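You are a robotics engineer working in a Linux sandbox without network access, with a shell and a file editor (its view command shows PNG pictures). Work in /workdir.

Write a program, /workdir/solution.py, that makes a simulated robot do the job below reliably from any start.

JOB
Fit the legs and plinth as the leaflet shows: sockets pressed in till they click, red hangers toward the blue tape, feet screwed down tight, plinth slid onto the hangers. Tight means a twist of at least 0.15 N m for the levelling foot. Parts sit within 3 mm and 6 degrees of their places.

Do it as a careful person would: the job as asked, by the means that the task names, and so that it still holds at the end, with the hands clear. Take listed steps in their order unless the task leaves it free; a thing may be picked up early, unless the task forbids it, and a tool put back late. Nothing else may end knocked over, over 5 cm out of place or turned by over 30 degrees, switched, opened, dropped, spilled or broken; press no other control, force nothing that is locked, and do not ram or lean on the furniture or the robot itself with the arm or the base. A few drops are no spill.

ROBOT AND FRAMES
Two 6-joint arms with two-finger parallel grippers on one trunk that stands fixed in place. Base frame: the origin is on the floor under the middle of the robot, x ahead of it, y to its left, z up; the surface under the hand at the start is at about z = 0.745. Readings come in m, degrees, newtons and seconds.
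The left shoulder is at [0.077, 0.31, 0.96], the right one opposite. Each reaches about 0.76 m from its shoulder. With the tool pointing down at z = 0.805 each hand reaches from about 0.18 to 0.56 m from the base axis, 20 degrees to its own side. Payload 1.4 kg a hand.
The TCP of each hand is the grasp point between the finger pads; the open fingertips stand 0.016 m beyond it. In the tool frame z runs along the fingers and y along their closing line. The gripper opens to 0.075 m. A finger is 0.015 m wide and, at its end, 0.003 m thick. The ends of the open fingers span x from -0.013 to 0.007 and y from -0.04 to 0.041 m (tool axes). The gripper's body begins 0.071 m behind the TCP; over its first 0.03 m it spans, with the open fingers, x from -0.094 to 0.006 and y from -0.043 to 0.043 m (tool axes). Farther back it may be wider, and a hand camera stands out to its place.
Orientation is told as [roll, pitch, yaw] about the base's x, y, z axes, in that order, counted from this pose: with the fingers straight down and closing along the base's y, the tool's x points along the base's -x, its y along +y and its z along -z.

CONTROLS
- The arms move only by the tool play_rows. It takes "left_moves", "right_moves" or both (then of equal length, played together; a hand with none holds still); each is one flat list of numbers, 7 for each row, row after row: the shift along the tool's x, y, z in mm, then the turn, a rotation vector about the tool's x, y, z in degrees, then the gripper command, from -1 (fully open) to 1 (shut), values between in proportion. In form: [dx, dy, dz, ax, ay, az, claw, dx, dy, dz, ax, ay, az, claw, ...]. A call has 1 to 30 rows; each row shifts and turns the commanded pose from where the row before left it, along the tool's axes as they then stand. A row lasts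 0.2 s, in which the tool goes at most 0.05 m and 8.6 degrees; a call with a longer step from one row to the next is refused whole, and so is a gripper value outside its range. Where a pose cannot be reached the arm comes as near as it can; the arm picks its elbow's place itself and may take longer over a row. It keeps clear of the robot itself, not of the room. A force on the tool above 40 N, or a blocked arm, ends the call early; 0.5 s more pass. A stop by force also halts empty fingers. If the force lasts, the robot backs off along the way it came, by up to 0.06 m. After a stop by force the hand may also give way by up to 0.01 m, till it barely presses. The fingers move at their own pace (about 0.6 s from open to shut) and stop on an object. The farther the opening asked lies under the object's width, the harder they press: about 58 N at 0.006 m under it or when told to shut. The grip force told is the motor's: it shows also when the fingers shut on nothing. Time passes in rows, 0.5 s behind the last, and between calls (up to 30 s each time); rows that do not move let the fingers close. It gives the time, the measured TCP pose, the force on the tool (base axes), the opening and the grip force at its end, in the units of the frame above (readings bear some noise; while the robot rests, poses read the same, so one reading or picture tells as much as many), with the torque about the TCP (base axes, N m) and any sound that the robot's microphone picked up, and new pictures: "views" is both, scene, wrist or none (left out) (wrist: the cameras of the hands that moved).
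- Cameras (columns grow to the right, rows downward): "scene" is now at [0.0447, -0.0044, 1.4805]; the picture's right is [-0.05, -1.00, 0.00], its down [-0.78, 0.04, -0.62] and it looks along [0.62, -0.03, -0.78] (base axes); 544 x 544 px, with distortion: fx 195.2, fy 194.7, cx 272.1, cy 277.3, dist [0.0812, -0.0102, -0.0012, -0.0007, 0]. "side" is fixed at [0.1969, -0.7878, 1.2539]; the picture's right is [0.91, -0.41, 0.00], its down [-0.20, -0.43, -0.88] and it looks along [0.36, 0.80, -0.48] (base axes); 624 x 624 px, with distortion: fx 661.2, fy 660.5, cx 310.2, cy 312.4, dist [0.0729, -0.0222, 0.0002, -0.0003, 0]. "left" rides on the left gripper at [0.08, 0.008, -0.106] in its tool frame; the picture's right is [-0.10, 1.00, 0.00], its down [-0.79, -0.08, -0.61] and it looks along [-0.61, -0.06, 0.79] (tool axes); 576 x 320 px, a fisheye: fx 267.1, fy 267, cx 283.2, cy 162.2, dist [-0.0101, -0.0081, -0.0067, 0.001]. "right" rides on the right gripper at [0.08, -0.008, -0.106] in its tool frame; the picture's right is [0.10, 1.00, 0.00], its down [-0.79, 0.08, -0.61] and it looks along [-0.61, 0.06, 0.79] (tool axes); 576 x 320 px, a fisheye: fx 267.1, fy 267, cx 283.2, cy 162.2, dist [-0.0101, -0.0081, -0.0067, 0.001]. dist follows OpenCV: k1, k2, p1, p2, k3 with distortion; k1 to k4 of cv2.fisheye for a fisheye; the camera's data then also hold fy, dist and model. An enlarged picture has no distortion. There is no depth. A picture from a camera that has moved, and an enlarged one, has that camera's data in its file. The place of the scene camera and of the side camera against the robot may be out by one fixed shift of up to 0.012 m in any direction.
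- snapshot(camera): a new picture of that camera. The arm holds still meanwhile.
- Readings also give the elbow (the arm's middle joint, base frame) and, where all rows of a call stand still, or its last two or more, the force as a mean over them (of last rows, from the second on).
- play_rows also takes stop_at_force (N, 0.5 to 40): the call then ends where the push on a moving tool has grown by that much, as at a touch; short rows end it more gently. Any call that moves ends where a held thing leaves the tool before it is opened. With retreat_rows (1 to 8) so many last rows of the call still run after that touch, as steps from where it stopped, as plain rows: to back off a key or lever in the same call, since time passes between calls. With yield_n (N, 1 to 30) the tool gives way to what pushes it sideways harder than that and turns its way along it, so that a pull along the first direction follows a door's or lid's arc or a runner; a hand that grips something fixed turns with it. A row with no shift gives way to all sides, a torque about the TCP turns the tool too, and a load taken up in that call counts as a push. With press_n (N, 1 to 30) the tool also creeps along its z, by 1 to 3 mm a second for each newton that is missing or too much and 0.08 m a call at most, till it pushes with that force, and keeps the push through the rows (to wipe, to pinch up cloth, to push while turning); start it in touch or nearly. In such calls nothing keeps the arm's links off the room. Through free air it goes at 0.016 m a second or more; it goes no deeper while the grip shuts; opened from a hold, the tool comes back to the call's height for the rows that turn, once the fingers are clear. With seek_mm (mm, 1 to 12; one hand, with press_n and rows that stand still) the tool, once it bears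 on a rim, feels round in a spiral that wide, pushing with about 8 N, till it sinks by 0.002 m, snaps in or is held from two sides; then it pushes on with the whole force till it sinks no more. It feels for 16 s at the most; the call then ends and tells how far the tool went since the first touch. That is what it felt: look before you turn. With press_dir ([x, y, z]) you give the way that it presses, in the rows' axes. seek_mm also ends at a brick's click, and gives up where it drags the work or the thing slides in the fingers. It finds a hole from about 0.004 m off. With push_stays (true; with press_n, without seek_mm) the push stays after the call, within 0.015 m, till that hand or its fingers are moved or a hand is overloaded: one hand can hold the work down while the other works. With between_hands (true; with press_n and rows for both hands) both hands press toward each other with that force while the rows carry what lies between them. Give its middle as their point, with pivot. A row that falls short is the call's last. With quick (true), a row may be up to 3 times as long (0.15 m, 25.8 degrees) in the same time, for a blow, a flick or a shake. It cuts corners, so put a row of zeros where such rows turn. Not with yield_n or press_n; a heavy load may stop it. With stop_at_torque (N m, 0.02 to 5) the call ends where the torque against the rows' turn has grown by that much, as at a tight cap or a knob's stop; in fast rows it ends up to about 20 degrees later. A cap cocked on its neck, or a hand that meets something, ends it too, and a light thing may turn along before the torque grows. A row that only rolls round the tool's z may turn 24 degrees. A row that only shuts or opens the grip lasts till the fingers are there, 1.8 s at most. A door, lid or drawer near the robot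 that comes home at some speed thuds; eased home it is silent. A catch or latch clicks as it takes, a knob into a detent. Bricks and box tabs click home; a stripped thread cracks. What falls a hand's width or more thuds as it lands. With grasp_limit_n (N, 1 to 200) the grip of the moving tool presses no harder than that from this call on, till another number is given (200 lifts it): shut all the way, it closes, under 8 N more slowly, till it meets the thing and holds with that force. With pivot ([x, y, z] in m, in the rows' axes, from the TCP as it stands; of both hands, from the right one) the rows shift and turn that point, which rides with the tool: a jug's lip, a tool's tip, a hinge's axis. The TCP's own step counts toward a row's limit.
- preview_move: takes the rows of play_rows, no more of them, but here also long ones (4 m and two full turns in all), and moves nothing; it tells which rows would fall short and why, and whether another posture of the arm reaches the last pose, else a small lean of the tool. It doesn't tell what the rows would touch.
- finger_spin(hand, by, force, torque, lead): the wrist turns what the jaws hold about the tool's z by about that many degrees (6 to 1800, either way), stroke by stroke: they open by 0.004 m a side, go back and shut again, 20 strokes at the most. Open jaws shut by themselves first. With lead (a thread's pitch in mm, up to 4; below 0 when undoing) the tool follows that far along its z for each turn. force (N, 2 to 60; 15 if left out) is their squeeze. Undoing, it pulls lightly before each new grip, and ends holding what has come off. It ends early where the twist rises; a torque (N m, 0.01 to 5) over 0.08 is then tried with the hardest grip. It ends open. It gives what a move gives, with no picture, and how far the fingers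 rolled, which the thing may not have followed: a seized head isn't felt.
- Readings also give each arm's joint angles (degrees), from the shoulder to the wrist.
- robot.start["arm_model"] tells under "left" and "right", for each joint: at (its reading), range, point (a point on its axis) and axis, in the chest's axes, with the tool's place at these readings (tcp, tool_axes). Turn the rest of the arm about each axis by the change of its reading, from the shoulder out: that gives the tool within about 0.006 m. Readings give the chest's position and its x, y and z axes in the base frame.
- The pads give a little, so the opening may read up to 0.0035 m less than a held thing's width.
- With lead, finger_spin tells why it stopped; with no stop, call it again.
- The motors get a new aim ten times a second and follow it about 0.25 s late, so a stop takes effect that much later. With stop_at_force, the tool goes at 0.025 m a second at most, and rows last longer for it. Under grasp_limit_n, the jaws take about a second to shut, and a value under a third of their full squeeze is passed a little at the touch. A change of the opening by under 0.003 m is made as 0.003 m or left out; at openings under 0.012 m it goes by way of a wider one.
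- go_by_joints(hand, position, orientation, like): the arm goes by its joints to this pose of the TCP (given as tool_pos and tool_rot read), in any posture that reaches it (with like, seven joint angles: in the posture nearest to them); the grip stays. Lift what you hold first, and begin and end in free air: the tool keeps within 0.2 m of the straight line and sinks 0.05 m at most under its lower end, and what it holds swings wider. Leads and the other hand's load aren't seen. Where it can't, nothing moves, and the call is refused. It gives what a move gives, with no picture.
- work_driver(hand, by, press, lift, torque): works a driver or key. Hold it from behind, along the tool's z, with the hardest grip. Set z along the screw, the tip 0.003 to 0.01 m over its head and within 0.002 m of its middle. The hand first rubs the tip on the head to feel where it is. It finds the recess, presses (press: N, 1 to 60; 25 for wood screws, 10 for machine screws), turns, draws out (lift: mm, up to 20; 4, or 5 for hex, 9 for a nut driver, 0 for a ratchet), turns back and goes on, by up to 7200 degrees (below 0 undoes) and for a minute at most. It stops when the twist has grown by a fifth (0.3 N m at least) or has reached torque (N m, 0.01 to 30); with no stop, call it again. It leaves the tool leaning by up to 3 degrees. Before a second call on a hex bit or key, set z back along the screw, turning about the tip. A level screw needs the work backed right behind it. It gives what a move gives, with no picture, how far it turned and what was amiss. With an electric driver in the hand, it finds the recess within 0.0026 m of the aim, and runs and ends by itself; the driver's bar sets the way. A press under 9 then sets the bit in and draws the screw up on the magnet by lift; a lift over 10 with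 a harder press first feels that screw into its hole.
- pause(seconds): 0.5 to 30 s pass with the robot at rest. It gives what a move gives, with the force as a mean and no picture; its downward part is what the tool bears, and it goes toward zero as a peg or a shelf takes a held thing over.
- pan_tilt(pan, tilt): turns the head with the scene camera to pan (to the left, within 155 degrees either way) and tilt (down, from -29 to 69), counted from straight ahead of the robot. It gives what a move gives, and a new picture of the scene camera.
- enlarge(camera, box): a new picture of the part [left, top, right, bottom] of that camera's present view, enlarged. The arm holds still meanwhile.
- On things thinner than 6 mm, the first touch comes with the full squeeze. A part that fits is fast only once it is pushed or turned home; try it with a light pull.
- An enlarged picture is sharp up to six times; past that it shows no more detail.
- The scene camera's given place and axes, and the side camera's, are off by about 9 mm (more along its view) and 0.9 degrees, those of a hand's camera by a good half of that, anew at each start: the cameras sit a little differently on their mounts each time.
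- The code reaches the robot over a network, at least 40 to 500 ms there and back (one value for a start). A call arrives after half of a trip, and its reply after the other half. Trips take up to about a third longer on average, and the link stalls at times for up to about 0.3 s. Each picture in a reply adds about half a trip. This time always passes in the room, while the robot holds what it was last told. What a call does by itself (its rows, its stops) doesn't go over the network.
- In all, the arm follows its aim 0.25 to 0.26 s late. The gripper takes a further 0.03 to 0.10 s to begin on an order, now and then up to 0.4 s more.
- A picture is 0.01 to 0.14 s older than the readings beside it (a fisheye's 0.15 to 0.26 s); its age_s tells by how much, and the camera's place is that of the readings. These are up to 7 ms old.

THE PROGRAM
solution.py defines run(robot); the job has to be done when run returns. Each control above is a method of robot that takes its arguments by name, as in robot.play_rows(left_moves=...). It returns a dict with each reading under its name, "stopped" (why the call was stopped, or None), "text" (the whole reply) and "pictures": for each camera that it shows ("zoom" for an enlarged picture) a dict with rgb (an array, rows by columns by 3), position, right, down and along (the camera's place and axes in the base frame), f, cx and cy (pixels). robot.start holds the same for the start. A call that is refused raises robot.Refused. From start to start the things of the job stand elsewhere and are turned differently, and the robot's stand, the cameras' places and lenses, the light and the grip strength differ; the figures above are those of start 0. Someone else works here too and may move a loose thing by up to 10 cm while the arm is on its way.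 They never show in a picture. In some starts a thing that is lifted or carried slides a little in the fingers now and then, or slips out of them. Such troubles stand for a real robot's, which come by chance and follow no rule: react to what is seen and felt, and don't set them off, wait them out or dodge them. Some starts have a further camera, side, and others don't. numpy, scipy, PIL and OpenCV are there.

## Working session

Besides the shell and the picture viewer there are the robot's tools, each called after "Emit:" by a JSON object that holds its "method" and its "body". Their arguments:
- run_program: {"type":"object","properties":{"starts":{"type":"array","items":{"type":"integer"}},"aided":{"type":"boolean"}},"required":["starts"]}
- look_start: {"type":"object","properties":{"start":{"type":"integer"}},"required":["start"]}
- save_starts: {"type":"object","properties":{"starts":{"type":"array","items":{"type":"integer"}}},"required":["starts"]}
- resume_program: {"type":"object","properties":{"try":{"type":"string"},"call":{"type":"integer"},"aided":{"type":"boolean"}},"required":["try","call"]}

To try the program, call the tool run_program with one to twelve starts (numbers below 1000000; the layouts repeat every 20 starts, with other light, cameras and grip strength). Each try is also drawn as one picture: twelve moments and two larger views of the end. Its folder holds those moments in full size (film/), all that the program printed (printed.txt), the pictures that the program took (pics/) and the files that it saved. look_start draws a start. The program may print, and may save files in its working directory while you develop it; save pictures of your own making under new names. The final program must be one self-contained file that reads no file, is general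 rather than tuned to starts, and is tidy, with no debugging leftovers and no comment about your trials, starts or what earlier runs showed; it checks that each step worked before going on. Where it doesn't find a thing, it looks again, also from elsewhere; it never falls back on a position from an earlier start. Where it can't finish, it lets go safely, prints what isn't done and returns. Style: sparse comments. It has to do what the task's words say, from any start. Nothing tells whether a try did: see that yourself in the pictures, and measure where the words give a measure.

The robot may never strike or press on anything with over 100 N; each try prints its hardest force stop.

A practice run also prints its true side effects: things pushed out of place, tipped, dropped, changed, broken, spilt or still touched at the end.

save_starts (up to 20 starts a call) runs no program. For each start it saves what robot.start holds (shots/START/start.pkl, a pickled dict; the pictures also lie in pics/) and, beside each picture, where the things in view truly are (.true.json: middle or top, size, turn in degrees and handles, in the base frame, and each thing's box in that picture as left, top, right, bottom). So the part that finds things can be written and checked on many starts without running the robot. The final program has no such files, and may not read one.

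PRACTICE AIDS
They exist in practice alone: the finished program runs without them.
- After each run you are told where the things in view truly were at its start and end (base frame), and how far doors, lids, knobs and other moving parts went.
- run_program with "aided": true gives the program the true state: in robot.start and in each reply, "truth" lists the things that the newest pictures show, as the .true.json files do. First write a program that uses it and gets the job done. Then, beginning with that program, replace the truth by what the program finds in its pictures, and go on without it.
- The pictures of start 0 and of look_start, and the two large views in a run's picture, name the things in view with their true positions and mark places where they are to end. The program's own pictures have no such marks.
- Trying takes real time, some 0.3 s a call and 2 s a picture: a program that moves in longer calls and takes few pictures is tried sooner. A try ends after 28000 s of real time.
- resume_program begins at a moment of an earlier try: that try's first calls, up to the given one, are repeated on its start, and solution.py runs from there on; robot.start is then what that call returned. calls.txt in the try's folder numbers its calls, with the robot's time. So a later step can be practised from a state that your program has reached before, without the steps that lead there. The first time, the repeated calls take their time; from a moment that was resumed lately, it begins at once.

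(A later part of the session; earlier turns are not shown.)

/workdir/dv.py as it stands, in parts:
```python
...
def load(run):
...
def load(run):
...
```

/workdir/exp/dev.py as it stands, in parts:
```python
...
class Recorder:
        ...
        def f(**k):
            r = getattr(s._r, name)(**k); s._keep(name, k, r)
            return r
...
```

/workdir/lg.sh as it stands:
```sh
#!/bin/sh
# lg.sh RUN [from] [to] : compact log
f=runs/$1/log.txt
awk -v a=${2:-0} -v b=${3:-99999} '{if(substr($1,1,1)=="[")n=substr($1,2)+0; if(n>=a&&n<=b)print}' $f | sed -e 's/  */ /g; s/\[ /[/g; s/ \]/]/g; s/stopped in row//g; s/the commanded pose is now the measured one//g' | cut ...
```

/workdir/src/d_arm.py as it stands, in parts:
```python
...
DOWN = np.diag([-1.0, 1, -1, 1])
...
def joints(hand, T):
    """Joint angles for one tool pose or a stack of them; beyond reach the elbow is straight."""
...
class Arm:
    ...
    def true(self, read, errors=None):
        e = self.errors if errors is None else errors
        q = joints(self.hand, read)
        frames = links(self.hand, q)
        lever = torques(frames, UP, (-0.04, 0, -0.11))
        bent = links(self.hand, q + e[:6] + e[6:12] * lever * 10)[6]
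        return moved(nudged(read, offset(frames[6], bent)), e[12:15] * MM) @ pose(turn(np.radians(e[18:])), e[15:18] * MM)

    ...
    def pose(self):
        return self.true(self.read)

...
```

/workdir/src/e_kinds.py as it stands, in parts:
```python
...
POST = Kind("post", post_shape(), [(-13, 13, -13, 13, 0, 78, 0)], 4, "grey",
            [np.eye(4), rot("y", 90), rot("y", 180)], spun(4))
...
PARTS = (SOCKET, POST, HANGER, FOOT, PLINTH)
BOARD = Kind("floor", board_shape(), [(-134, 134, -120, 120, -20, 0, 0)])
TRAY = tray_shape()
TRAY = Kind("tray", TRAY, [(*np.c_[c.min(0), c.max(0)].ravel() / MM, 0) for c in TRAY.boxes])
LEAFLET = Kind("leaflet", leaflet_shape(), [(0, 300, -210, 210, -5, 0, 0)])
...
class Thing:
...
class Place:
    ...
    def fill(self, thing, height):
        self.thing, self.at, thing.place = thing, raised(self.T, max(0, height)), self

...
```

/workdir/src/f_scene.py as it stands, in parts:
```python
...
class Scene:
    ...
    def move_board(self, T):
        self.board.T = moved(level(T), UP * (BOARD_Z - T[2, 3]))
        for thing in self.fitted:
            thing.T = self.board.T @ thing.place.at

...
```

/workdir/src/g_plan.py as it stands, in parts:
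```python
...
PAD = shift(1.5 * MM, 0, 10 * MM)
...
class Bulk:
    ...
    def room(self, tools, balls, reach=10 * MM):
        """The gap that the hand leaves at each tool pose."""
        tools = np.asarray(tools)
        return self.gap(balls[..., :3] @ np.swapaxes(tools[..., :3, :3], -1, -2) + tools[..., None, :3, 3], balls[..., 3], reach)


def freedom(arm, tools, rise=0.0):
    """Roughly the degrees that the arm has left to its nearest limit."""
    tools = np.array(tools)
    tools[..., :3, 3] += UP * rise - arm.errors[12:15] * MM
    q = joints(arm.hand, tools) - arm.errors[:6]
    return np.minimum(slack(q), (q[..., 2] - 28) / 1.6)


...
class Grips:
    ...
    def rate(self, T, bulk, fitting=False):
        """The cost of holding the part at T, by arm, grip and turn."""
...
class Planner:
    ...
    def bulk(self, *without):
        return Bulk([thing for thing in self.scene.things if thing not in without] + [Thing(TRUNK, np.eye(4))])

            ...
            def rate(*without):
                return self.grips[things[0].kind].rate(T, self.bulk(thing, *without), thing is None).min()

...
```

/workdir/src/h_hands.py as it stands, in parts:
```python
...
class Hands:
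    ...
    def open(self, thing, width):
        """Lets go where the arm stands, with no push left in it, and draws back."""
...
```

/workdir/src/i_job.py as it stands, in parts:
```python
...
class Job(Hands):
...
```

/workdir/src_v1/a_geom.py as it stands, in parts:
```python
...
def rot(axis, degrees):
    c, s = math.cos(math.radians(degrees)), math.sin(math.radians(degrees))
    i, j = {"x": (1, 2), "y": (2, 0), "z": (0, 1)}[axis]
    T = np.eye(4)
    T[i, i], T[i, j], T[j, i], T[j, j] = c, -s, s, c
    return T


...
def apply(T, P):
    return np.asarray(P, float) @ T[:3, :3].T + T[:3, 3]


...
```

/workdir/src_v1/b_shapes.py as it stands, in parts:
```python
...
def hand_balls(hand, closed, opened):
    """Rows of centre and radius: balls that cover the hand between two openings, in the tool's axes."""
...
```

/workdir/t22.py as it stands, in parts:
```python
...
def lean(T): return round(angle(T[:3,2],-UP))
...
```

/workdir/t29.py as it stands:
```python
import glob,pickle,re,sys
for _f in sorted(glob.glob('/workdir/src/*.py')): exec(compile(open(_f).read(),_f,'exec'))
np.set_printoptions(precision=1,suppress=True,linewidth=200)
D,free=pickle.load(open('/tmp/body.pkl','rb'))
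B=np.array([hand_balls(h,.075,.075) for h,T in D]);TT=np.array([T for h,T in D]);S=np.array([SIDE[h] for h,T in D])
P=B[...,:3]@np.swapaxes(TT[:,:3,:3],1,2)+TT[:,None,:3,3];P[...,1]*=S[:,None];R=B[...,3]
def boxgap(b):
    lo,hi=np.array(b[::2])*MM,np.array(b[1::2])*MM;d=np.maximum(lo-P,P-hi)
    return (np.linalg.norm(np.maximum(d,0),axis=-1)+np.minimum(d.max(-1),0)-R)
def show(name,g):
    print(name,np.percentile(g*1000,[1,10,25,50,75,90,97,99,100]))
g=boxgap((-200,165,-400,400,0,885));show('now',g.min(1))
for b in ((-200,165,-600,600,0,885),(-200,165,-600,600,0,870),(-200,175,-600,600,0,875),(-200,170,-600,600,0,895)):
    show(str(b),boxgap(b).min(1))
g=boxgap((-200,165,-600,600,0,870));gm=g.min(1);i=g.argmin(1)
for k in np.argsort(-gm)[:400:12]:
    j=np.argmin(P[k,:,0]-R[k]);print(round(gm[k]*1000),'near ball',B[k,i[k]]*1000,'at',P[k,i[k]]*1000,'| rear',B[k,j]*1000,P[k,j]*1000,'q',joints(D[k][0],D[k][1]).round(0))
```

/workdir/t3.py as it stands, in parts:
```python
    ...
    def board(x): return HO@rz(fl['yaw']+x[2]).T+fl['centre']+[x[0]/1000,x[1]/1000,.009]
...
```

```bash
cd /workdir && cat >> t29.py <<'E'
print('----')
def cyl(cx,r,top,cy=.3,hy=0):
    side=np.hypot(P[...,0]-cx,np.maximum(np.abs(P[...,1]-cy)-hy,0))-r;z=P[...,2]-top
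    return np.hypot(np.maximum(side,0),np.maximum(z,0))+np.minimum(np.maximum(side,z),0)-R
bar=boxgap((-200,166,-600,600,0,872)).min(1)
from scipy.optimize import minimize
def cost(x):
    g=np.minimum(bar,cyl(*x).min(1));return np.mean(np.where(g>0,12*g,-g))
r=minimize(cost,[.06,.09,1.0,.3,0.005],method='Nelder-Mead');print(r.x*1000);show('fit',np.minimum(bar,cyl(*r.x).min(1)))
for x in ((.06,.09,.97),(.06,.1,.97),(.06,.1,1.0),(.06,.095,1.05)): show(str(x),np.minimum(bar,cyl(*x).min(1)))
rec=pickle.load(open('runs/017_start103/rec.pkl','rb'))[426]
T=pose(Rotation.from_euler('xyz',rec['right_tool_rot'],degrees=True).as_matrix(),rec['right_tool_pos'])@DOWN
B=hand_balls('right',.048,.048)[None];P=apply(T,B[...,:3]);P[...,1]*=-1;R=B[...,3];print(boxgap((-200,166,-600,600,0,872)).min()*1000,cyl(*r.x).min()*1000,P[0,-3])
E
python3 t29.py | sed -n '/----/,$p'
```

```text
----
[  66.7   69.5 1016.7  303.3   -1.3]
fit [-51.5 -23.  -13.1  -4.6  -1.5   1.2   8.5  10.9  17.5]
(0.06, 0.09, 0.97) [-59.8 -26.7 -16.8  -5.3  -1.5   2.2  10.7  20.2  42.6]
(0.06, 0.1, 0.97) [-68.2 -34.4 -21.9  -6.2  -1.7   1.9  10.7  20.2  35.6]
(0.06, 0.1, 1.0) [-68.2 -37.9 -27.6  -7.4  -2.    0.6   8.5  11.1  16.2]
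(0.06, 0.095, 1.05) [-65.3 -42.9 -28.7  -7.9  -2.    0.4   8.2  10.3  14. ]
1.0207770893085888 -1.6656063488335662 [0.2 0.3 1. ]
```

```bash
cd /workdir && W=170 ./lg.sh 017_start101 | grep -E "SURVEY|MOVE|DRAG" | cut -c1-150 | tail -22 | head -16; ls runs/017_start101/*scene*; python3 - <<'E'
import cv2,glob
a=cv2.imread(sorted(glob.glob('/workdir/runs/017_start101/dbg*scene*'))[-1]);cv2.imwrite('/tmp/a.png',a);print(a.shape)
E
```

```text
[46 87] #12 SURVEY board [0.57 -0.03] -89.08 1.0 missing [0, 0, 0, 0, 0] []
[46 87] MOVE left socket 1.47 True [0.52 0.39 0.76] [0.5 0.05 0.77] 4.01 15.0
[107 197] MOVE left socket 11.69 False [0.47 0.28 0.77] [0.49 -0.05 0.78] 29.12 30.0
[123 228] MOVE right socket 0.53 True [0.49 -0.05 0.78] [0.5 -0.12 0.77] 7.55 7.5
[156 289] MOVE right hanger 1.2 False [0.4 -0.02 0.75] [0.44 -0.51 0.74] 1.11 0.0
[172 323] DRAG right [-80. 20. 0. 0. 0. 0.]
[199 363] #47 SURVEY board [0.51 -0.01] -89.99 0.94 missing [0, 0, 0, 0, 0] []
[199 363] MOVE left socket 5.31 True [0.52 0.18 0.76] [0.56 0.07 0.77] 22.97 22.5
[228 421] MOVE left socket 14.15 False [0.65 0.33 0.76] [0.49 -0.01 0.78] 28.32 30.0
[243 450] MOVE right socket 2.08 True [0.49 -0.01 0.78] [0.56 -0.1 0.77] 15.05 15.0
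[288 532] MOVE left post 11.25 False [0.42 0.2 0.75] [0.42 -0.01 0.77] 0.51 0.0
[308 572] MOVE right post 3.57 True [0.42 -0.01 0.77] [0.56 -0.1 0.78] 22.58 22.5
[337 627] MOVE left post 6.23 True [0.4 0.32 0.76] [0.56 0.07 0.78] 21.19 22.5
[366 682] MOVE left post 8.37 True [0.61 0.16 0.75] [0.43 -0.1 0.78] 32.04 30.0
[406 746] #95 SURVEY board [0.5 -0.01] -89.61 0.88 missing [0, 0, 0, 0, 0] [('plinth', 'any way', 0.71)]
[415 746] #96 SURVEY board [0.5 -0.01] -89.61 0.88 missing [0, 0, 0, 0, 0] [('plinth', 'any way', 0.71)]
runs/017_start101/dbg_001_scene.jpg
runs/017_start101/dbg_012_scene.jpg
runs/017_start101/dbg_047_scene.jpg
runs/017_start101/dbg_095_scene.jpg
runs/017_start101/dbg_096_scene.jpg
runs/017_start101/dbg_097_scene.jpg
runs/017_start101/dbg_098_scene.jpg
runs/017_start101/dbg_099_scene.jpg
runs/017_start101/dbg_100_scene.jpg
runs/017_start101/dbg_101_scene.jpg
runs/017_start101/dbg_102_scene.jpg
(760, 1360, 3)
```

View /tmp/a.png

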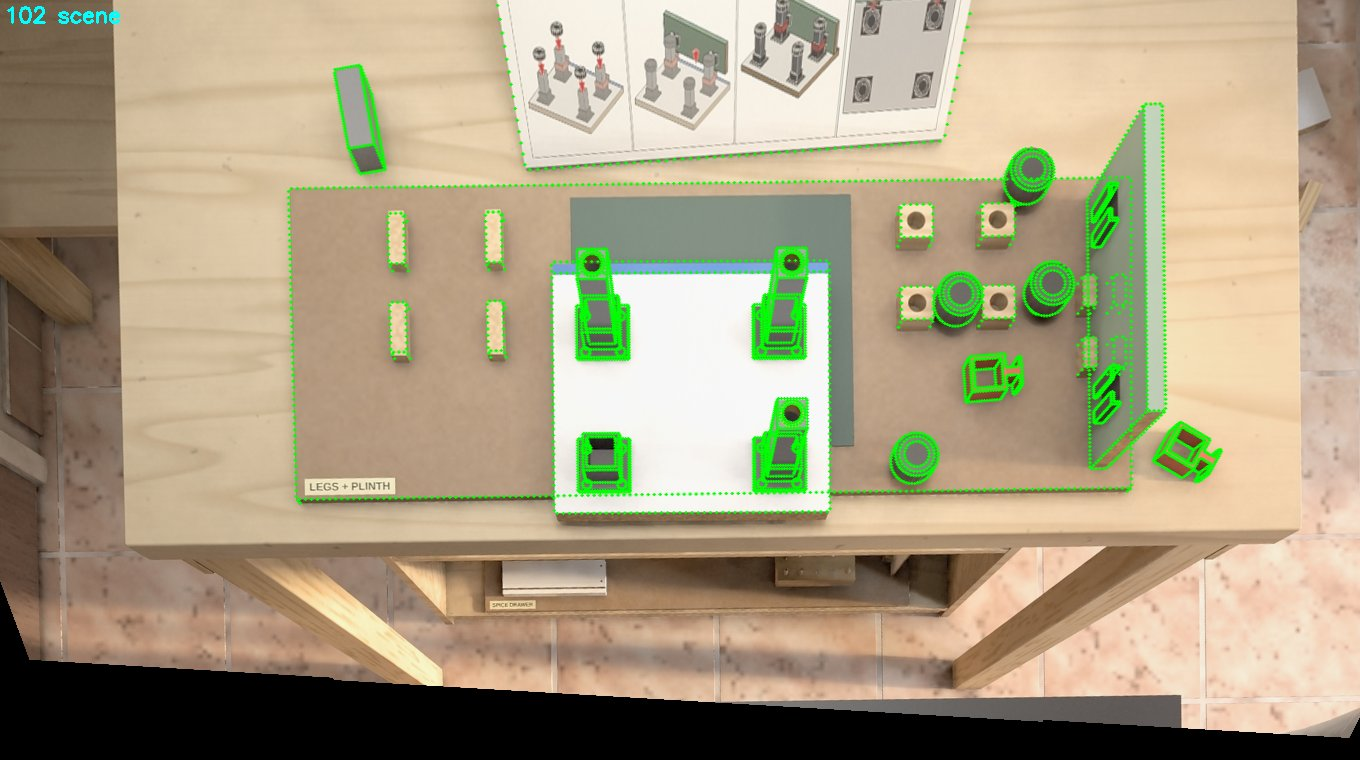

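```bash
cd /workdir && cat > st.py <<'E'
import glob,pickle,re,sys,time
for _f in sorted(glob.glob('/workdir/src/*.py')): exec(compile(open(_f).read(),_f,'exec'))
np.set_printoptions(precision=2,suppress=True,linewidth=200)
def log(*a): print(*a)
def mmdeg(x): return x*np.r_[[1000]*3,[57.3]*3]
KN={k.name:k for k in PARTS+(BOARD,TRAY,LEAFLET)}
class Dummy:
    def __init__(s): s.start=pickle.load(open('/workdir/shots/0/start.pkl','rb'))
def load(run,n=None):
    S=pickle.load(open(f'/workdir/runs/{run}/states.pkl','rb'));n=max(k for k in S if n is None or k<=n);st=S[n];job=Job(Dummy());s=job.scene
    for a,(e,m,o,c,l) in zip(job.arms,st['arms']): a.errors,a.mount,a.ordered,a.claw,a.read=e,m,o,c,o
    s.fix=st['fix'];s.board=Thing(BOARD,st['board']);s.tray=Thing(TRAY,st['tray']);s.leaflet=Thing(LEAFLET,st['leaflet']);s.loose=[Thing(KN[k],T) for k,T in st['loose']]
    for p,(has,at,done) in zip(s.places,st['places']):
        if has: p.fill(Thing(p.kind,np.eye(4)),at[2,3]-p.T[2,3]);p.done=done
    s.move_board(s.board.T);return job
E
cat > t30.py <<'E'
exec(open('st.py').read())
job=load('017_start101');t=[t for t in job.scene.loose if t.kind is POST][0];g=job.plan.grips[POST];arm=job.arms[0];print(t.T,arm.errors)
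tools=t.T@g.tools;f=freedom(arm,tools);lean=np.degrees(np.arccos(-tools[...,2,2]));room=np.array([job.plan.bulk(t).room(tools[i],g.balls[arm][i]) for i in range(len(tools))])
for i,j in zip(*np.unravel_index(np.argsort(-f*(room>-.004)*(lean<85),axis=None)[:14],f.shape)): print((g.tools[i,j]@PAD)[:3,3]*1000,'free',f[i,j].round(1),'lean',lean[i,j].round(),'room',(room[i,j]*1000).round(1),joints('left',tools[i,j]))
print(job.plan.grips[POST].rate(t.T,job.plan.bulk(t)).min())
E
python3 t30.py
```

```text
[[-0.02 -0.18  0.98  0.73]
 [ 0.01  0.98  0.18  0.31]
 [-1.    0.01 -0.02  0.76]
 [ 0.    0.    0.    1.  ]] [ 0.56  0.02 -0.01  0.54  0.23  2.27 -0.   -0.04 -0.02 -0.23  0.04 -0.01  7.26  1.37  0.64 -0.34 -0.18 -0.05 -0.2   0.02  0.06]
[ 0.  0. 32.] free -55.3 lean 61.0 room -24.7 [  2.43  92.6   13.76 134.42  -6.66 175.59]
[-0.  0. 32.] free -66.2 lean 91.0 room -49.9 [ -1.56 102.48  13.76 154.82  -4.46  89.61]
[ 0.  0. 32.] free -74.5 lean 106.0 room -142.1 [  2.82 109.14  13.76 163.23  -7.45   1.51]
[ 0.  0. 32.] free -65.7 lean 91.0 room -48.0 [  8.78 102.74  13.76 154.34 -16.62 -90.61]
[ 0.  0. 32.] free -57.4 lean 76.0 room -64.1 [  2.72  96.04  13.76 146.07  -7.3  177.54]
[ 0.  0. 32.] free -66.1 lean 91.0 room -50.0 [ -3.08 102.56  13.76 154.8    1.52  89.64]
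[ 0.  0. 32.] free -80.1 lean 113.0 room -163.5 [  2.71 111.11  13.76 168.83  -7.28   2.52]
[ 0.  0. 32.] free -65.4 lean 91.0 room -47.6 [ 10.12 102.89  13.76 154.09 -22.78 -90.66]
[ 0.  0. 32.] free -56.3 lean 68.0 room -44.7 [  2.59  94.27  13.76 140.29  -7.03 176.56]
[ 0.  0. 32.] free -66.1 lean 91.0 room -50.0 [ -4.57 102.66  13.76 154.74   7.53  89.66]
[ 0.  0. 32.] free -85.7 lean 121.0 room -182.9 [  2.58 113.05  13.76 174.44  -7.01   3.52]
[ 0.  0. 32.] free -65.1 lean 91.0 room -47.1 [ 11.38 103.07  13.76 153.8  -29.02 -90.72]
[ 0.  0. 32.] free -63.2 lean 83.0 room -82.6 [  2.82  97.88  13.76 151.79  -7.45 178.53]
[ 0.  0. 32.] free -66.0 lean 91.0 room -49.9 [ -6.01 102.8   13.76 154.64  13.59  89.69]
inf
```

```bash
cd /workdir && cat > t30.py <<'E'
exec(open('st.py').read())
job=load('017_start101');t=[t for t in job.scene.loose if t.kind is POST][0];g=job.plan.grips[POST];arm=job.arms[0]
tools=t.T@g.tools;f=freedom(arm,tools);lean=np.degrees(np.arccos(-tools[...,2,2]));room=np.array([job.plan.bulk(t).room(tools[i],g.balls[arm][i]) for i in range(len(tools))])
for i,j in zip(*np.unravel_index(np.argsort(-np.where((room>-.012)&(lean<85),f,-99),axis=None)[:10],f.shape)): print((g.tools[i,j]@PAD)[:3,3]*1000,'free',f[i,j].round(1),'lean',lean[i,j].round(),'room',(room[i,j]*1000).round(1),joints('left',tools[i,j]))
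for lean in (40,50,55,60,65,70,75):
  for yaw in (0,90,180):
    best=None
    for x in np.arange(.6,.9,.002):
        T=pose(rot('y',-lean)@rot('z',yaw)@DOWN,(x,.3,.765));q=joints('left',T)
        if q[2]>30 and abs(q[3])<86: best=x,q,job.plan.bulk(t).room(T,hand_balls('left',.026,.039))*1000
    print(lean,yaw,best)
E
python3 t30.py
```

```text
[ 0.  0. 32.] free 5.2 lean 52.0 room -8.0 [-0.84 85.19 25.67 18.21  9.14 -6.57]
[ 0.  0. 15.] free -5.8 lean 44.0 room 2.1 [-0.8  88.75 13.76 34.09  8.18 -7.68]
[ 0.  0. 48.] free -10.2 lean 14.0 room 6.3 [ 1.11 85.56 13.76 66.93  2.82 -8.86]
[ 0.  0. 48.] free -10.2 lean 29.0 room 5.5 [ 0.47 86.28 13.76 51.39  5.32 -8.41]
[ 0.  0. 48.] free -10.2 lean 1.0 room 7.4 [ 1.69 86.3  13.76 81.01  0.45 -8.71]
[ 0.  0. 48.] free -10.2 lean 9.0 room 6.7 [ 1.94 87.08 13.76 87.64 -0.65 -8.45]
[ 0.  0. 48.] free -10.2 lean 16.0 room 6.2 [ 2.17 88.1  13.76 94.06 -1.68 -8.07]
[ 0.  0. 48.] free -10.2 lean 22.0 room 5.8 [ 0.8  85.71 13.76 59.38  4.06 -8.72]
[ 0.  0. 15.] free -10.2 lean 9.0 room 7.3 [ 1.57 86.91 13.76 87.81 -0.7  -8.81]
[ 0.  0. 15.] free -10.2 lean 14.0 room 6.9 [ 0.67 85.29 13.76 67.23  2.93 -9.3 ]
40 0 (np.float64(0.7100000000000001), array([ 0.  , 79.02, 32.25, 28.74,  0.  ,  0.  ]), np.float64(3.243775642290614))
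40 90 (np.float64(0.7420000000000001), array([  4.38,  82.11,  32.42,  25.56,  -2.81, -86.65]), np.float64(-6.71943230785077))
40 180 (np.float64(0.7760000000000001), array([   0.  ,   85.25,   32.52,   22.23,    0.  , -180.  ]), np.float64(-10.438616109633848))
50 0 (np.float64(0.7460000000000001), array([ 0.  , 82.23, 31.24, 16.53,  0.  ,  0.  ]), np.float64(-5.562973051458506))
50 90 (np.float64(0.7700000000000001), array([  4.32,  85.34,  32.64,  12.11,  -3.31, -87.22]), np.float64(-7.520601725161669))
50 180 (np.float64(0.7980000000000002), array([   0.  ,   90.41,   30.01,    9.57,    0.  , -180.  ]), np.float64(-19.495874885817205))
55 0 (np.float64(0.7620000000000001), array([ 0.  , 84.26, 30.37, 10.38,  0.  ,  0.  ]), np.float64(-18.40336040800786))
55 90 (np.float64(0.7820000000000001), array([  4.3 ,  87.76,  31.5 ,   5.81,  -3.52, -87.53]), np.float64(-7.608143978119042))
55 180 (np.float64(0.8040000000000002), array([   0.  ,   92.16,   30.87,    1.97,    0.  , -180.  ]), np.float64(-24.949124424607838))
60 0 (np.float64(0.7740000000000001), array([ 0.  , 84.89, 32.68,  2.42,  0.  ,  0.  ]), np.float64(-27.789764466969377))
60 90 (np.float64(0.7900000000000001), array([  4.29,  89.13,  32.83,  -1.89,  -3.72, -87.85]), np.float64(-7.485571585149842))
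60 180 (np.float64(0.8080000000000002), array([   0.  ,   94.46,   30.8 ,   -5.26,    0.  , -180.  ]), np.float64(-32.99410119600865))
65 0 (np.float64(0.7860000000000001), array([ 0.  , 87.07, 32.12, -4.18,  0.  ,  0.  ]), np.float64(-34.88613037382258))
65 90 (np.float64(0.7980000000000002), array([  4.28,  92.18,  30.86,  -7.98,  -3.88, -88.19]), np.float64(-7.153817396175821))
65 180 (np.float64(0.8080000000000002), array([   0.  ,   96.03,   32.47,  -13.5 ,    0.  , -180.  ]), np.float64(-41.497400553236915))
70 0 (np.float64(0.7960000000000002), array([  0.  ,  89.53,  31.21, -10.74,   0.  ,   0.  ]), np.float64(-47.33457371673098))
70 90 (np.float64(0.8020000000000002), array([  4.3 ,  94.38,  30.91, -15.24,  -4.04, -88.53]), np.float64(-6.61540626089363))
70 180 (np.float64(0.8080000000000002), array([   0.  ,   99.54,   30.18,  -19.72,    0.  , -180.  ]), np.float64(-49.53266755910934))
75 0 (np.float64(0.8020000000000002), array([  0.  ,  91.05,  32.51, -18.57,   0.  ,   0.  ]), np.float64(-59.46082539134054))
75 90 (np.float64(0.8020000000000002), array([  4.33,  95.84,  32.75, -23.54,  -4.18, -88.88]), np.float64(-9.137156492325813))
75 180 (np.float64(0.8020000000000002), array([   0.  ,  101.13,   32.16,  -28.29,    0.  , -180.  ]), np.float64(-57.03874897988448))
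```

```bash
cd /workdir && ls shots/11/pics | head -20; python3 - <<'E'
import json,cv2,numpy as np,glob
for f in glob.glob('shots/11/pics/*scene*.true.json'):
    d=json.load(open(f));d=d if isinstance(d,list) else d.get('things',d)
    for t in d:
        if 'post' in str(t) or 'floor' in str(t) or 'leaf' in str(t): print(str(t)[:250])
import pickle
for k,T in pickle.load(open('shots/scene11.pkl','rb')):
    if k in('post','leaflet','tray'): print(k,T[:3,3].round(3),T[:3,2].round(2),T[:3,0].round(2))
ims=[]
for f in sorted(glob.glob('runs/*start11/dbg_001*')+glob.glob('runs/*start31/dbg_001*')): print(f)
a=cv2.imread('shots/11/pics/000_scene.png');print(a.shape,glob.glob('shots/11/pics/*side*'))
E
cat all20.sh; head -30 survey.py
```

```text
000_left.json
000_left.png
000_left.true.json
000_right.json
000_right.png
000_right.true.json
000_scene.json
000_scene.png
000_scene.true.json
000_side.json
000_side.png
000_side.true.json
{'name': 'upturned unit floor', 'centre': [0.465, 0.01, 0.765], 'size': [0.268, 0.24, 0.018], 'yaw': -90.0, 'tilt': 0, 'foot_top_z': [0.756, 0.774], 'box': [225, 236, 311, 300]}
{'name': 'square leg post', 'centre': [0.312, 0.278, 0.793], 'size': [0.026, 0.026, 0.078], 'yaw': -5.0, 'tilt': 0, 'foot_top_z': [0.754, 0.832], 'box': [167, 296, 187, 314]}
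{'name': 'square leg post', 'centre': [0.673, 0.239, 0.76], 'size': [0.026, 0.026, 0.078], 'yaw': -112.0, 'tilt': 89, 'foot_top_z': [0.745, 0.775]}
{'name': 'square leg post', 'centre': [0.637, 0.189, 0.783], 'size': [0.026, 0.026, 0.078], 'yaw': 91.0, 'tilt': 36, 'foot_top_z': [0.744, 0.822], 'box': [214, 212, 224, 226]}
{'name': 'square leg post', 'centre': [0.349, 0.34, 0.793], 'size': [0.026, 0.026, 0.078], 'yaw': 103.0, 'tilt': 0, 'foot_top_z': [0.754, 0.832], 'box': [148, 284, 168, 303]}
post [0.339 0.337 0.754] [ 0.02 -0.    1.  ] [ 0.98  0.22 -0.01]
post [0.303 0.276 0.754] [ 0.02 -0.    1.  ] [ 1.   -0.07 -0.02]
post [0.652 0.19  0.802] [-0.78 -0.05 -0.62] [ 0.62  0.01 -0.78]
post [0.622 0.251 0.759] [ 0.92 -0.38  0.04] [ 0.02 -0.06 -1.  ]
tray [0.44  0.01  0.754] [0. 0. 1.] [1.   0.01 0.  ]
leaflet [0.629 0.01  0.744] [-0.86 -0.    0.51] [0.51 0.   0.86]
(544, 544, 3) ['shots/11/pics/000_side.true.json', 'shots/11/pics/000_side.json', 'shots/11/pics/000_side.png']
(python3 t20.py 0 1 2 3 4 5 6 7 8 9 > /tmp/o1 2>&1 &  python3 t20.py 10 11 12 13 14 15 16 17 18 19 > /tmp/o2 2>&1; wait); cat /tmp/o1 /tmp/o2 | sed 's/array//g' | cut -c1-330
import pickle, json, numpy as np, glob
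for i in range(20):
    s=pickle.load(open(f'shots/{i}/start.pkl','rb'))
    th={}
    for f in glob.glob(f'shots/{i}/pics/*.true.json'):
        for t in json.load(open(f))['things']:
            th[(t['name'],tuple(t['centre']))]=t
    print('==',i,list(s['pictures']),'L',s['left_tool_pos'],'R',s['right_tool_pos'],s['head pan, tilt'],s['chest position'])
    for nm in ['upturned unit floor','knock in leg socket','square leg post','plinth hanger','levelling foot','short plinth']:
        print('  ',nm[-6:],' | '.join('%.3f %.3f %.3f y%d%s'%(*t['centre'],t['yaw'],(' T%d'%t['tilt'] if t['tilt'] else '')) for (n,c),t in sorted(th.items()) if n==nm), [t['size'] for (n,c),t in th.items() if n==nm][0] if i==0 or nm in('upturned unit floor',) else '')
    o=[(n,c) for (n,c) in th if n not in ['upturned unit floor','knock in leg socket','square leg post','plinth hanger','levelling foot','short plinth']]
    if o: print(o)
```

Emit:
{"method": "look_start", "body": {"start": 11}}

```text
clock: 0.0
left_tool_pos: [0.3037, 0.1373, 0.9761]
left_tool_rot: [-0.1, 0.2, -0.1]
left_ft_force: [-0.2, -0.4, 0.3]
left_ft_torque: [0.01, -0.01, 0.01]
left_width: 0.0749
left_grip_force: 0.1
left_joint angles: [29.4, 12.8, 0.0, 91.2, 76.1, 89.8, 29.4]
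left_elbow: [0.128, 0.261, 1.2169]
right_tool_pos: [0.2954, -0.1563, 0.9761]
right_tool_rot: [0.3, -0.1, -0.1]
right_ft_force: [-1.8, -0.4, -0.5]
right_ft_torque: [-0.03, -0.02, 0.0]
right_width: 0.0749
right_grip_force: 0.0
right_joint angles: [27.0, 8.9, 0.0, 95.9, 75.0, 89.8, 27.1]
right_elbow: [0.1139, -0.272, 1.2209]
chest position: [0.0001, 0.0002, 0.96]
chest axes: [[1.0, 0.0004, 0.0], [-0.0004, 1.0, 0.0], [0.0, 0.0, 1.0]]
head pan, tilt: [0.2, 60.7]
pictures: runs/019_start11/pics/000_scene.png, runs/019_start11/pics/000_right.png, runs/019_start11/pics/000_left.png, runs/019_start11/pics/000_side.png
```

```bash
cd /workdir && python3 - <<'E'
import cv2,numpy as np
a=cv2.imread('shots/11/pics/000_scene.png')[180:280,170:270];b=cv2.imread('shots/11/pics/000_side.png');l=cv2.imread('shots/11/pics/000_left.png')
a=cv2.resize(a,(624,624),interpolation=cv2.INTER_CUBIC)
cv2.imwrite('/tmp/a.png',np.hstack([a,b]))
E
```

```text
(no output)
```

View /tmp/a.png

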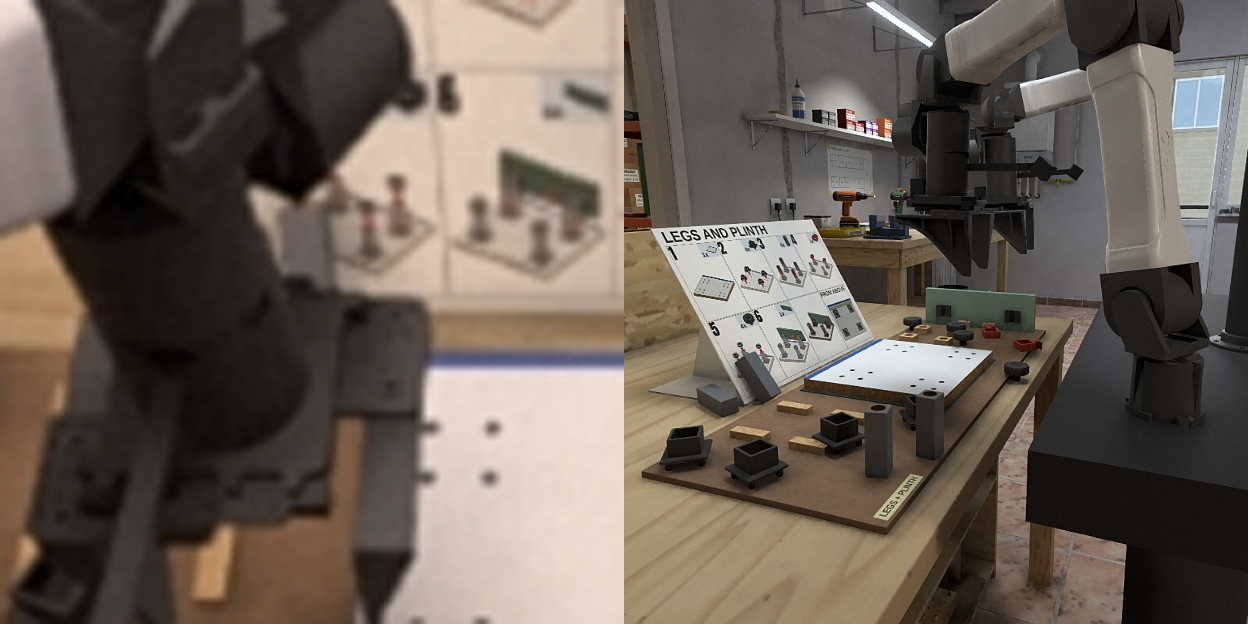

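```bash
cd /workdir && cat src/c_vision.py; cat sub.py
```

```text
# ---------------------------------------------------------------- fitting shapes to pictures

def camera_pose(pic):
    R = Rotation.from_matrix(np.c_[pic["right"], pic["down"], pic["along"]]).as_matrix()
    return pose(R, pic["position"])


def pixels(pic, C):
    """Where points given in the camera's axes lie in one of its plain, distorted pictures."""
    k = pic["dist"]
    if pic["model"] == "fisheye":
        r = np.maximum(np.hypot(C[:, 0], C[:, 1]), 1e-9)
        t = np.minimum(np.arctan2(r, C[:, 2]), 1.3)
        xy = C[:, :2] * (t * (1 + k[0] * t**2 + k[1] * t**4 + k[2] * t**6 + k[3] * t**8) / r)[:, None]
    else:
        xy = C[:, :2] / C[:, 2:]
        r2 = np.minimum((xy**2).sum(1, keepdims=True), 4)
        xy = xy * (1 + k[0] * r2 + k[1] * r2**2)
    return xy * [pic["f"], pic["fy"]] + [pic["cx"], pic["cy"]]


def sample(image, u):
    flat = u.reshape(len(u), -1, 2).astype(np.float32)
    out = cv2.remap(image, flat[..., 0], flat[..., 1], cv2.INTER_LINEAR, borderMode=cv2.BORDER_REPLICATE)
    return out.reshape(u.shape[:-1] + image.shape[2:])


class View:
    """An enlarged (pinhole) picture and its camera's pose."""

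    def __init__(self, pic, T):
        self.T, self.f, self.centre = T, pic["f"], np.array([pic["cx"], pic["cy"]])
        self.rgb = np.asarray(pic["rgb"], np.float32)
        self.tone = np.log(cv2.GaussianBlur(self.rgb, (0, 0), 0.9) + 30)
        self.limit = np.array(self.rgb.shape[1::-1]) - 1
        self.edges = {}

    def project(self, P):
        C = apply(inv(self.T), P)
        return C[..., :2] / np.maximum(C[..., 2:], 1e-3) * self.f + self.centre

    def rays(self, u):
        xy = (np.asarray(u, float) - self.centre) / self.f
        return np.concatenate([xy, np.ones_like(xy[..., :1])], -1) @ self.T[:3, :3].T

    def on_plane(self, u, z):
        d = self.rays(u)
        return self.T[:3, 3] + d * (z - self.T[2, 3]) / d[..., 2:]

    def inside(self, u, margin=3):
        return ((u > margin) & (u < self.limit - margin)).all(-1)

    def edge_maps(self, blur):
        """Edge strength from 0 to 1 in eight directions."""
        if blur not in self.edges:
            gx, gy = (cv2.Sobel(self.tone, -1, i, 1 - i, scale=0.125) for i in (1, 0))
            xx, xy, yy = (cv2.GaussianBlur((a * b).mean(2), (0, 0), 0.8) for a, b in ((gx, gx), (gx, gy), (gy, gy)))
            maps = []
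            for a in np.arange(8) * math.pi / 8:
                c, s = math.cos(2 * a), math.sin(2 * a)
                along = np.maximum((xx - yy) * c + 2 * xy * s - 0.6 * (xx + yy), 0) / 0.4
                maps.append(cv2.GaussianBlur(along / (xx + yy + 0.02**2), (0, 0), blur))
            self.edges[blur] = np.array(maps)
        return self.edges[blur]


def hidden(P, eye, solids, grow):
    """Which of the points P lie behind one of the convex solids."""
    out = np.zeros(len(P), bool)
    for planes in solids:
        start = P @ planes[:, :3].T - planes[:, 3] - grow
        rate = (eye - P) @ planes[:, :3].T
        t = -start / np.where(np.abs(rate) < 1e-12, 1e-12, rate)
        enter = np.where(rate < 0, t, 0).max(1)
        out |= np.maximum(enter, 0) < np.where(rate >= 0, t, 1).min(1)
    return out


def covered(P, camera, blockers):
    out = np.zeros(len(P), bool)
    for solids, T, grow in blockers:
        back = inv(T)
        out |= hidden(apply(back, P), apply(back, camera[:3, 3]), solids, grow)
    return out


def seen_edges(shape, T, view, blockers=()):
    """The visible edge samples: points (shape's axes), pixels and picture normals."""
    eye = apply(inv(T), view.T[:3, 3])
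    sight = unit(eye - shape.points)
    f1, f2 = (shape.n1 * sight).sum(1) > 0, (shape.n2 * sight).sum(1) > 0
    keep = np.where(shape.smooth, f1 ^ f2, f1 | f2)
    corner = (shape.n1 + shape.n2)[keep]
    out = unit(np.cross(shape.tangents[keep], sight[keep]))
    out *= np.sign((out * corner).sum(1, keepdims=True))
    out = np.where((f1 & f2)[keep, None], unit(corner), out)
    P, D = shape.points[keep] + shape.bevel[keep] * (out - corner), shape.tangents[keep]
    W = apply(T, P)
    u = view.project(W)
    keep = view.inside(u) & ~hidden(P, eye, shape.solids, -0.55 * MM) & ~covered(W, view.T, blockers)
    d = unit(view.project(apply(T, P[keep] + D[keep] * 1e-4)) - u[keep])
    return P[keep], u[keep], d[:, ::-1] * [1, -1]


def find_edges(view, u, normal, reach):
    """Offsets along the normals to the likeliest edges, and how clear these are."""
    s = np.arange(-reach - 1.5, reach + 1.6, 0.5)
    along = normal[:, None, None, ::-1] * [1, -1] * np.array([-1.5, 0, 1.5])[:, None]
    profile = sample(view.tone, u[:, None, None] + normal[:, None, None] * s[:, None, None] + along).mean(2)
    g = np.sqrt(((profile[:, 2:] - profile[:, :-2])**2).mean(2))
    low, mid, high = g[:, :-2], g[:, 1:-1], g[:, 2:]
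    s = s[2:-2]
    clear = mid**2 / (mid**2 + 0.015**2) * ((mid >= low) & (mid > high))
    best = (clear * mid**0.3 * np.exp(-(s / reach)**2)).argmax(1)
    low, mid, high, clear = (a[np.arange(len(u)), best] for a in (low, mid, high, clear))
    return s[best] + 0.25 * np.clip((high - low) / np.maximum(2 * mid - low - high, 1e-9), -1, 1), clear


def slide(shape, T, view, blockers, reach, blur=1.5):
    """Best shift of the shape across the picture within reach (pixels): score and pose."""
    P, u, normal = seen_edges(shape, T, view, blockers)
    if len(P) < 12:
        return 0.0, T
    pick = slice(None, None, max(1, len(P) // 150))
    maps, step = view.edge_maps(blur), max(1, int(blur))
    way = np.round(np.arctan2(normal[pick, 1], normal[pick, 0]) / math.pi * 8).astype(int) % 8
    s = np.arange(-int(reach / step), int(reach / step) + 1) * step
    x, y = (np.clip(np.round(u[pick, i, None] + s).astype(int), 0, view.limit[i]) for i in (0, 1))
    score = maps[way[:, None, None], y[:, :, None], x[:, None, :]].mean(0)
    score *= 1 - 0.15 * (s[:, None]**2 + s**2) / reach**2
    j, i = np.unravel_index(score.argmax(), score.shape)
    depth = apply(inv(view.T) @ T, P.mean(0))[2]
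    return float(score[j, i]), moved(T, view.T[:3, :2] @ [s[i], s[j]] * depth / view.f)


class Fit:
    """A fitted pose, the share of its visible edges that the pictures bear out, and their number."""

    def __init__(self, T, support=0.0, count=0):
        self.T, self.support, self.count = T, support, count
        self.merit = count * (support - 0.5)

    def good(self, support=0.55, count=25):
        return self.support >= support and self.count >= count


def spread(mm, degrees, frame=None, T=None):
    """Prior weights of a pose T from its scatter along and about the room's axes, or those of a frame."""
    weights = np.diag(1 / np.r_[np.broadcast_to(mm, 3) * MM, np.radians(np.broadcast_to(degrees, 3))]**2)
    if frame is None:
        return weights
    R, J = frame[:3, :3].T, np.zeros((6, 6))
    J[:3, :3] = J[3:, 3:] = R
    J[:3, 3:] = R @ np.cross(np.eye(3), frame[:3, 3] - T[:3, 3]).T
    return J.T @ weights @ J


def fit(shape, T, views, prior, blockers=(), anchor=None, reaches=(6, 4, 3, 2, 2)):
    """Draws the shape's edges onto those in the views; the prior ties it to the anchor pose."""
    anchor = T if anchor is None else anchor
    result = Fit(T)
    for reach in reaches:
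        marks = []
        for view in views:
            P, u, normal = seen_edges(shape, T, view, blockers)
            if len(P):
                gap, clear = find_edges(view, u, normal, reach)
                marks.append((view, P, u + normal * gap[:, None], normal, clear))
        if not marks:
            return Fit(T)
        for _ in range(3):
            H, b, hits = prior.copy(), prior @ offset(T, anchor), []
            for view, P, goal, normal, clear in marks:
                W = apply(T, P)
                C = apply(inv(view.T), W)
                miss = ((goal - view.project(W)) * normal).sum(1)
                g = np.c_[normal, -(normal * C[:, :2]).sum(1) / C[:, 2]] * view.f / C[:, 2:] @ view.T[:3, :3].T
                J = np.c_[g, np.cross(W - T[:3, 3], g)]
                w = clear / (1 + (miss / (0.35 * reach))**2)**2
                H += J.T @ (J * w[:, None])
                b += J.T @ (miss * w)
                hits.append(np.minimum(1, 1.5 * clear) * (np.abs(miss) < 1 + 0.25 * MM * view.f / C[:, 2]))
            T = nudged(T, np.linalg.solve(H, b))
        hits = np.concatenate(hits)
        result = Fit(T, float(hits.mean()), len(hits))
    return result


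def search(shape, guesses, views, prior, blockers=(), reach=12 * MM, keep=3):
    """The best fit from several rough poses, each of which may be off by `reach` across the picture."""
    view = views[0]
    scale = view.f / size(guesses[0][:3, 3] - view.T[:3, 3])
    blur = 1.5 if reach * scale < 40 else 3.0
    slid = sorted((slide(shape, T, view, blockers, reach * scale, blur) for T in guesses), key=lambda s: -s[0])
    fits = [fit(shape, T, views, prior, blockers, reaches=(9, 6, 4, 3, 2, 2)) for _, T in slid[:keep]]
    return max(fits, key=lambda f: f.merit)


def hunt(shape, T, view, prior, blockers=(), keep=5):
    """The best fit within the prior round T: rough poses are bred on ever finer edge maps, and the best few refined."""
    P, u, normal = seen_edges(shape, T, view, blockers)
    if len(P) < 12:
        return Fit(T)
    pick, dice = slice(None, None, 1 + len(P) // 130), np.random.default_rng(0)
    arms, u, normal = P[pick] @ T[:3, :3].T, u[pick], normal[pick]
    way = np.round(np.arctan2(normal[:, 1], normal[:, 0]) / math.pi * 8).astype(int) % 8

    def seen(X):
        return view.project(T[:3, 3] + X[:, None, :3] + arms @ Rotation.from_rotvec(X[:, 3:]).inv().as_matrix())

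    def drawn(weights, n):
        return dice.standard_normal((n, 6)) @ np.linalg.cholesky(np.linalg.inv(weights)).T

    J = ((seen(np.eye(6) * 1e-5) - u) * normal).sum(2) / 1e-5
    motion = J @ J.T / len(u)
    scatter = math.sqrt(np.trace(motion @ np.linalg.inv(prior)))
    X = drawn(prior, 2000)
    for blur in [b for b in (9.0, 5.0, 3.0, 1.5) if b < max(4, scatter / 2)]:
        for _ in range(3):
            x, y = np.moveaxis(np.clip(np.round(seen(X)), 0, view.limit).astype(int), 2, 0)
            score = view.edge_maps(blur)[way, y, x].mean(1) * (1 - 0.006 * ((X @ prior) * X).sum(1))
            ranked, best = X[np.argsort(-score)[:400]], []
            while len(ranked) and len(best) < 30:
                best.append(ranked[0])
                ranked = ranked[(((ranked - best[-1]) @ motion) * (ranked - best[-1])).sum(1) > (0.6 * blur)**2]
            best = np.array(best)
            X = np.r_[best, best[dice.integers(len(best), size=900)] + drawn(4 * prior + motion * 6 / blur**2, 900)]
    fits = [fit(shape, nudged(T, x), [view], prior, blockers, T, (4, 3, 2, 2)) for x in best[:keep]]
    return max(fits + [fit(shape, T, [view], prior, blockers)], key=lambda f: f.merit)


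def enlarged(robot, camera, lens, T, points, least):
    """An enlarged view round the given points, from a camera at pose T."""
    u = pixels(lens, apply(inv(T), points))
    limit = np.array(lens["rgb"].shape[1::-1])
    half = np.minimum(np.maximum(np.ptp(u, axis=0), least), limit) / 2
    middle = np.clip((u.min(0) + u.max(0)) / 2, half, limit - half)
    box = [int(b) for b in (*(middle - half), *(middle + half))]
    return View(robot.enlarge(camera=camera, box=box)["pictures"]["zoom"], T)


def around(points, margin):
    return (np.reshape(points, (-1, 1, 3)) + np.r_[np.eye(3), -np.eye(3)] * margin).reshape(-1, 3)
def sub(path, pairs):
    s=open(path).read()
    for a,b in pairs:
        assert s.count(a)==1,(path,a[:80],s.count(a))
        s=s.replace(a,b)
    open(path,'w').write(s)
def cut(path,start,end,new):
    """replace from the line holding start up to (not including) the line holding end"""
    s=open(path).read();assert s.count(start)==1,(start,s.count(start));i=s.index(start);j=s.index(end,i) if end else len(s)
    open(path,'w').write(s[:i]+new+s[j:])
```

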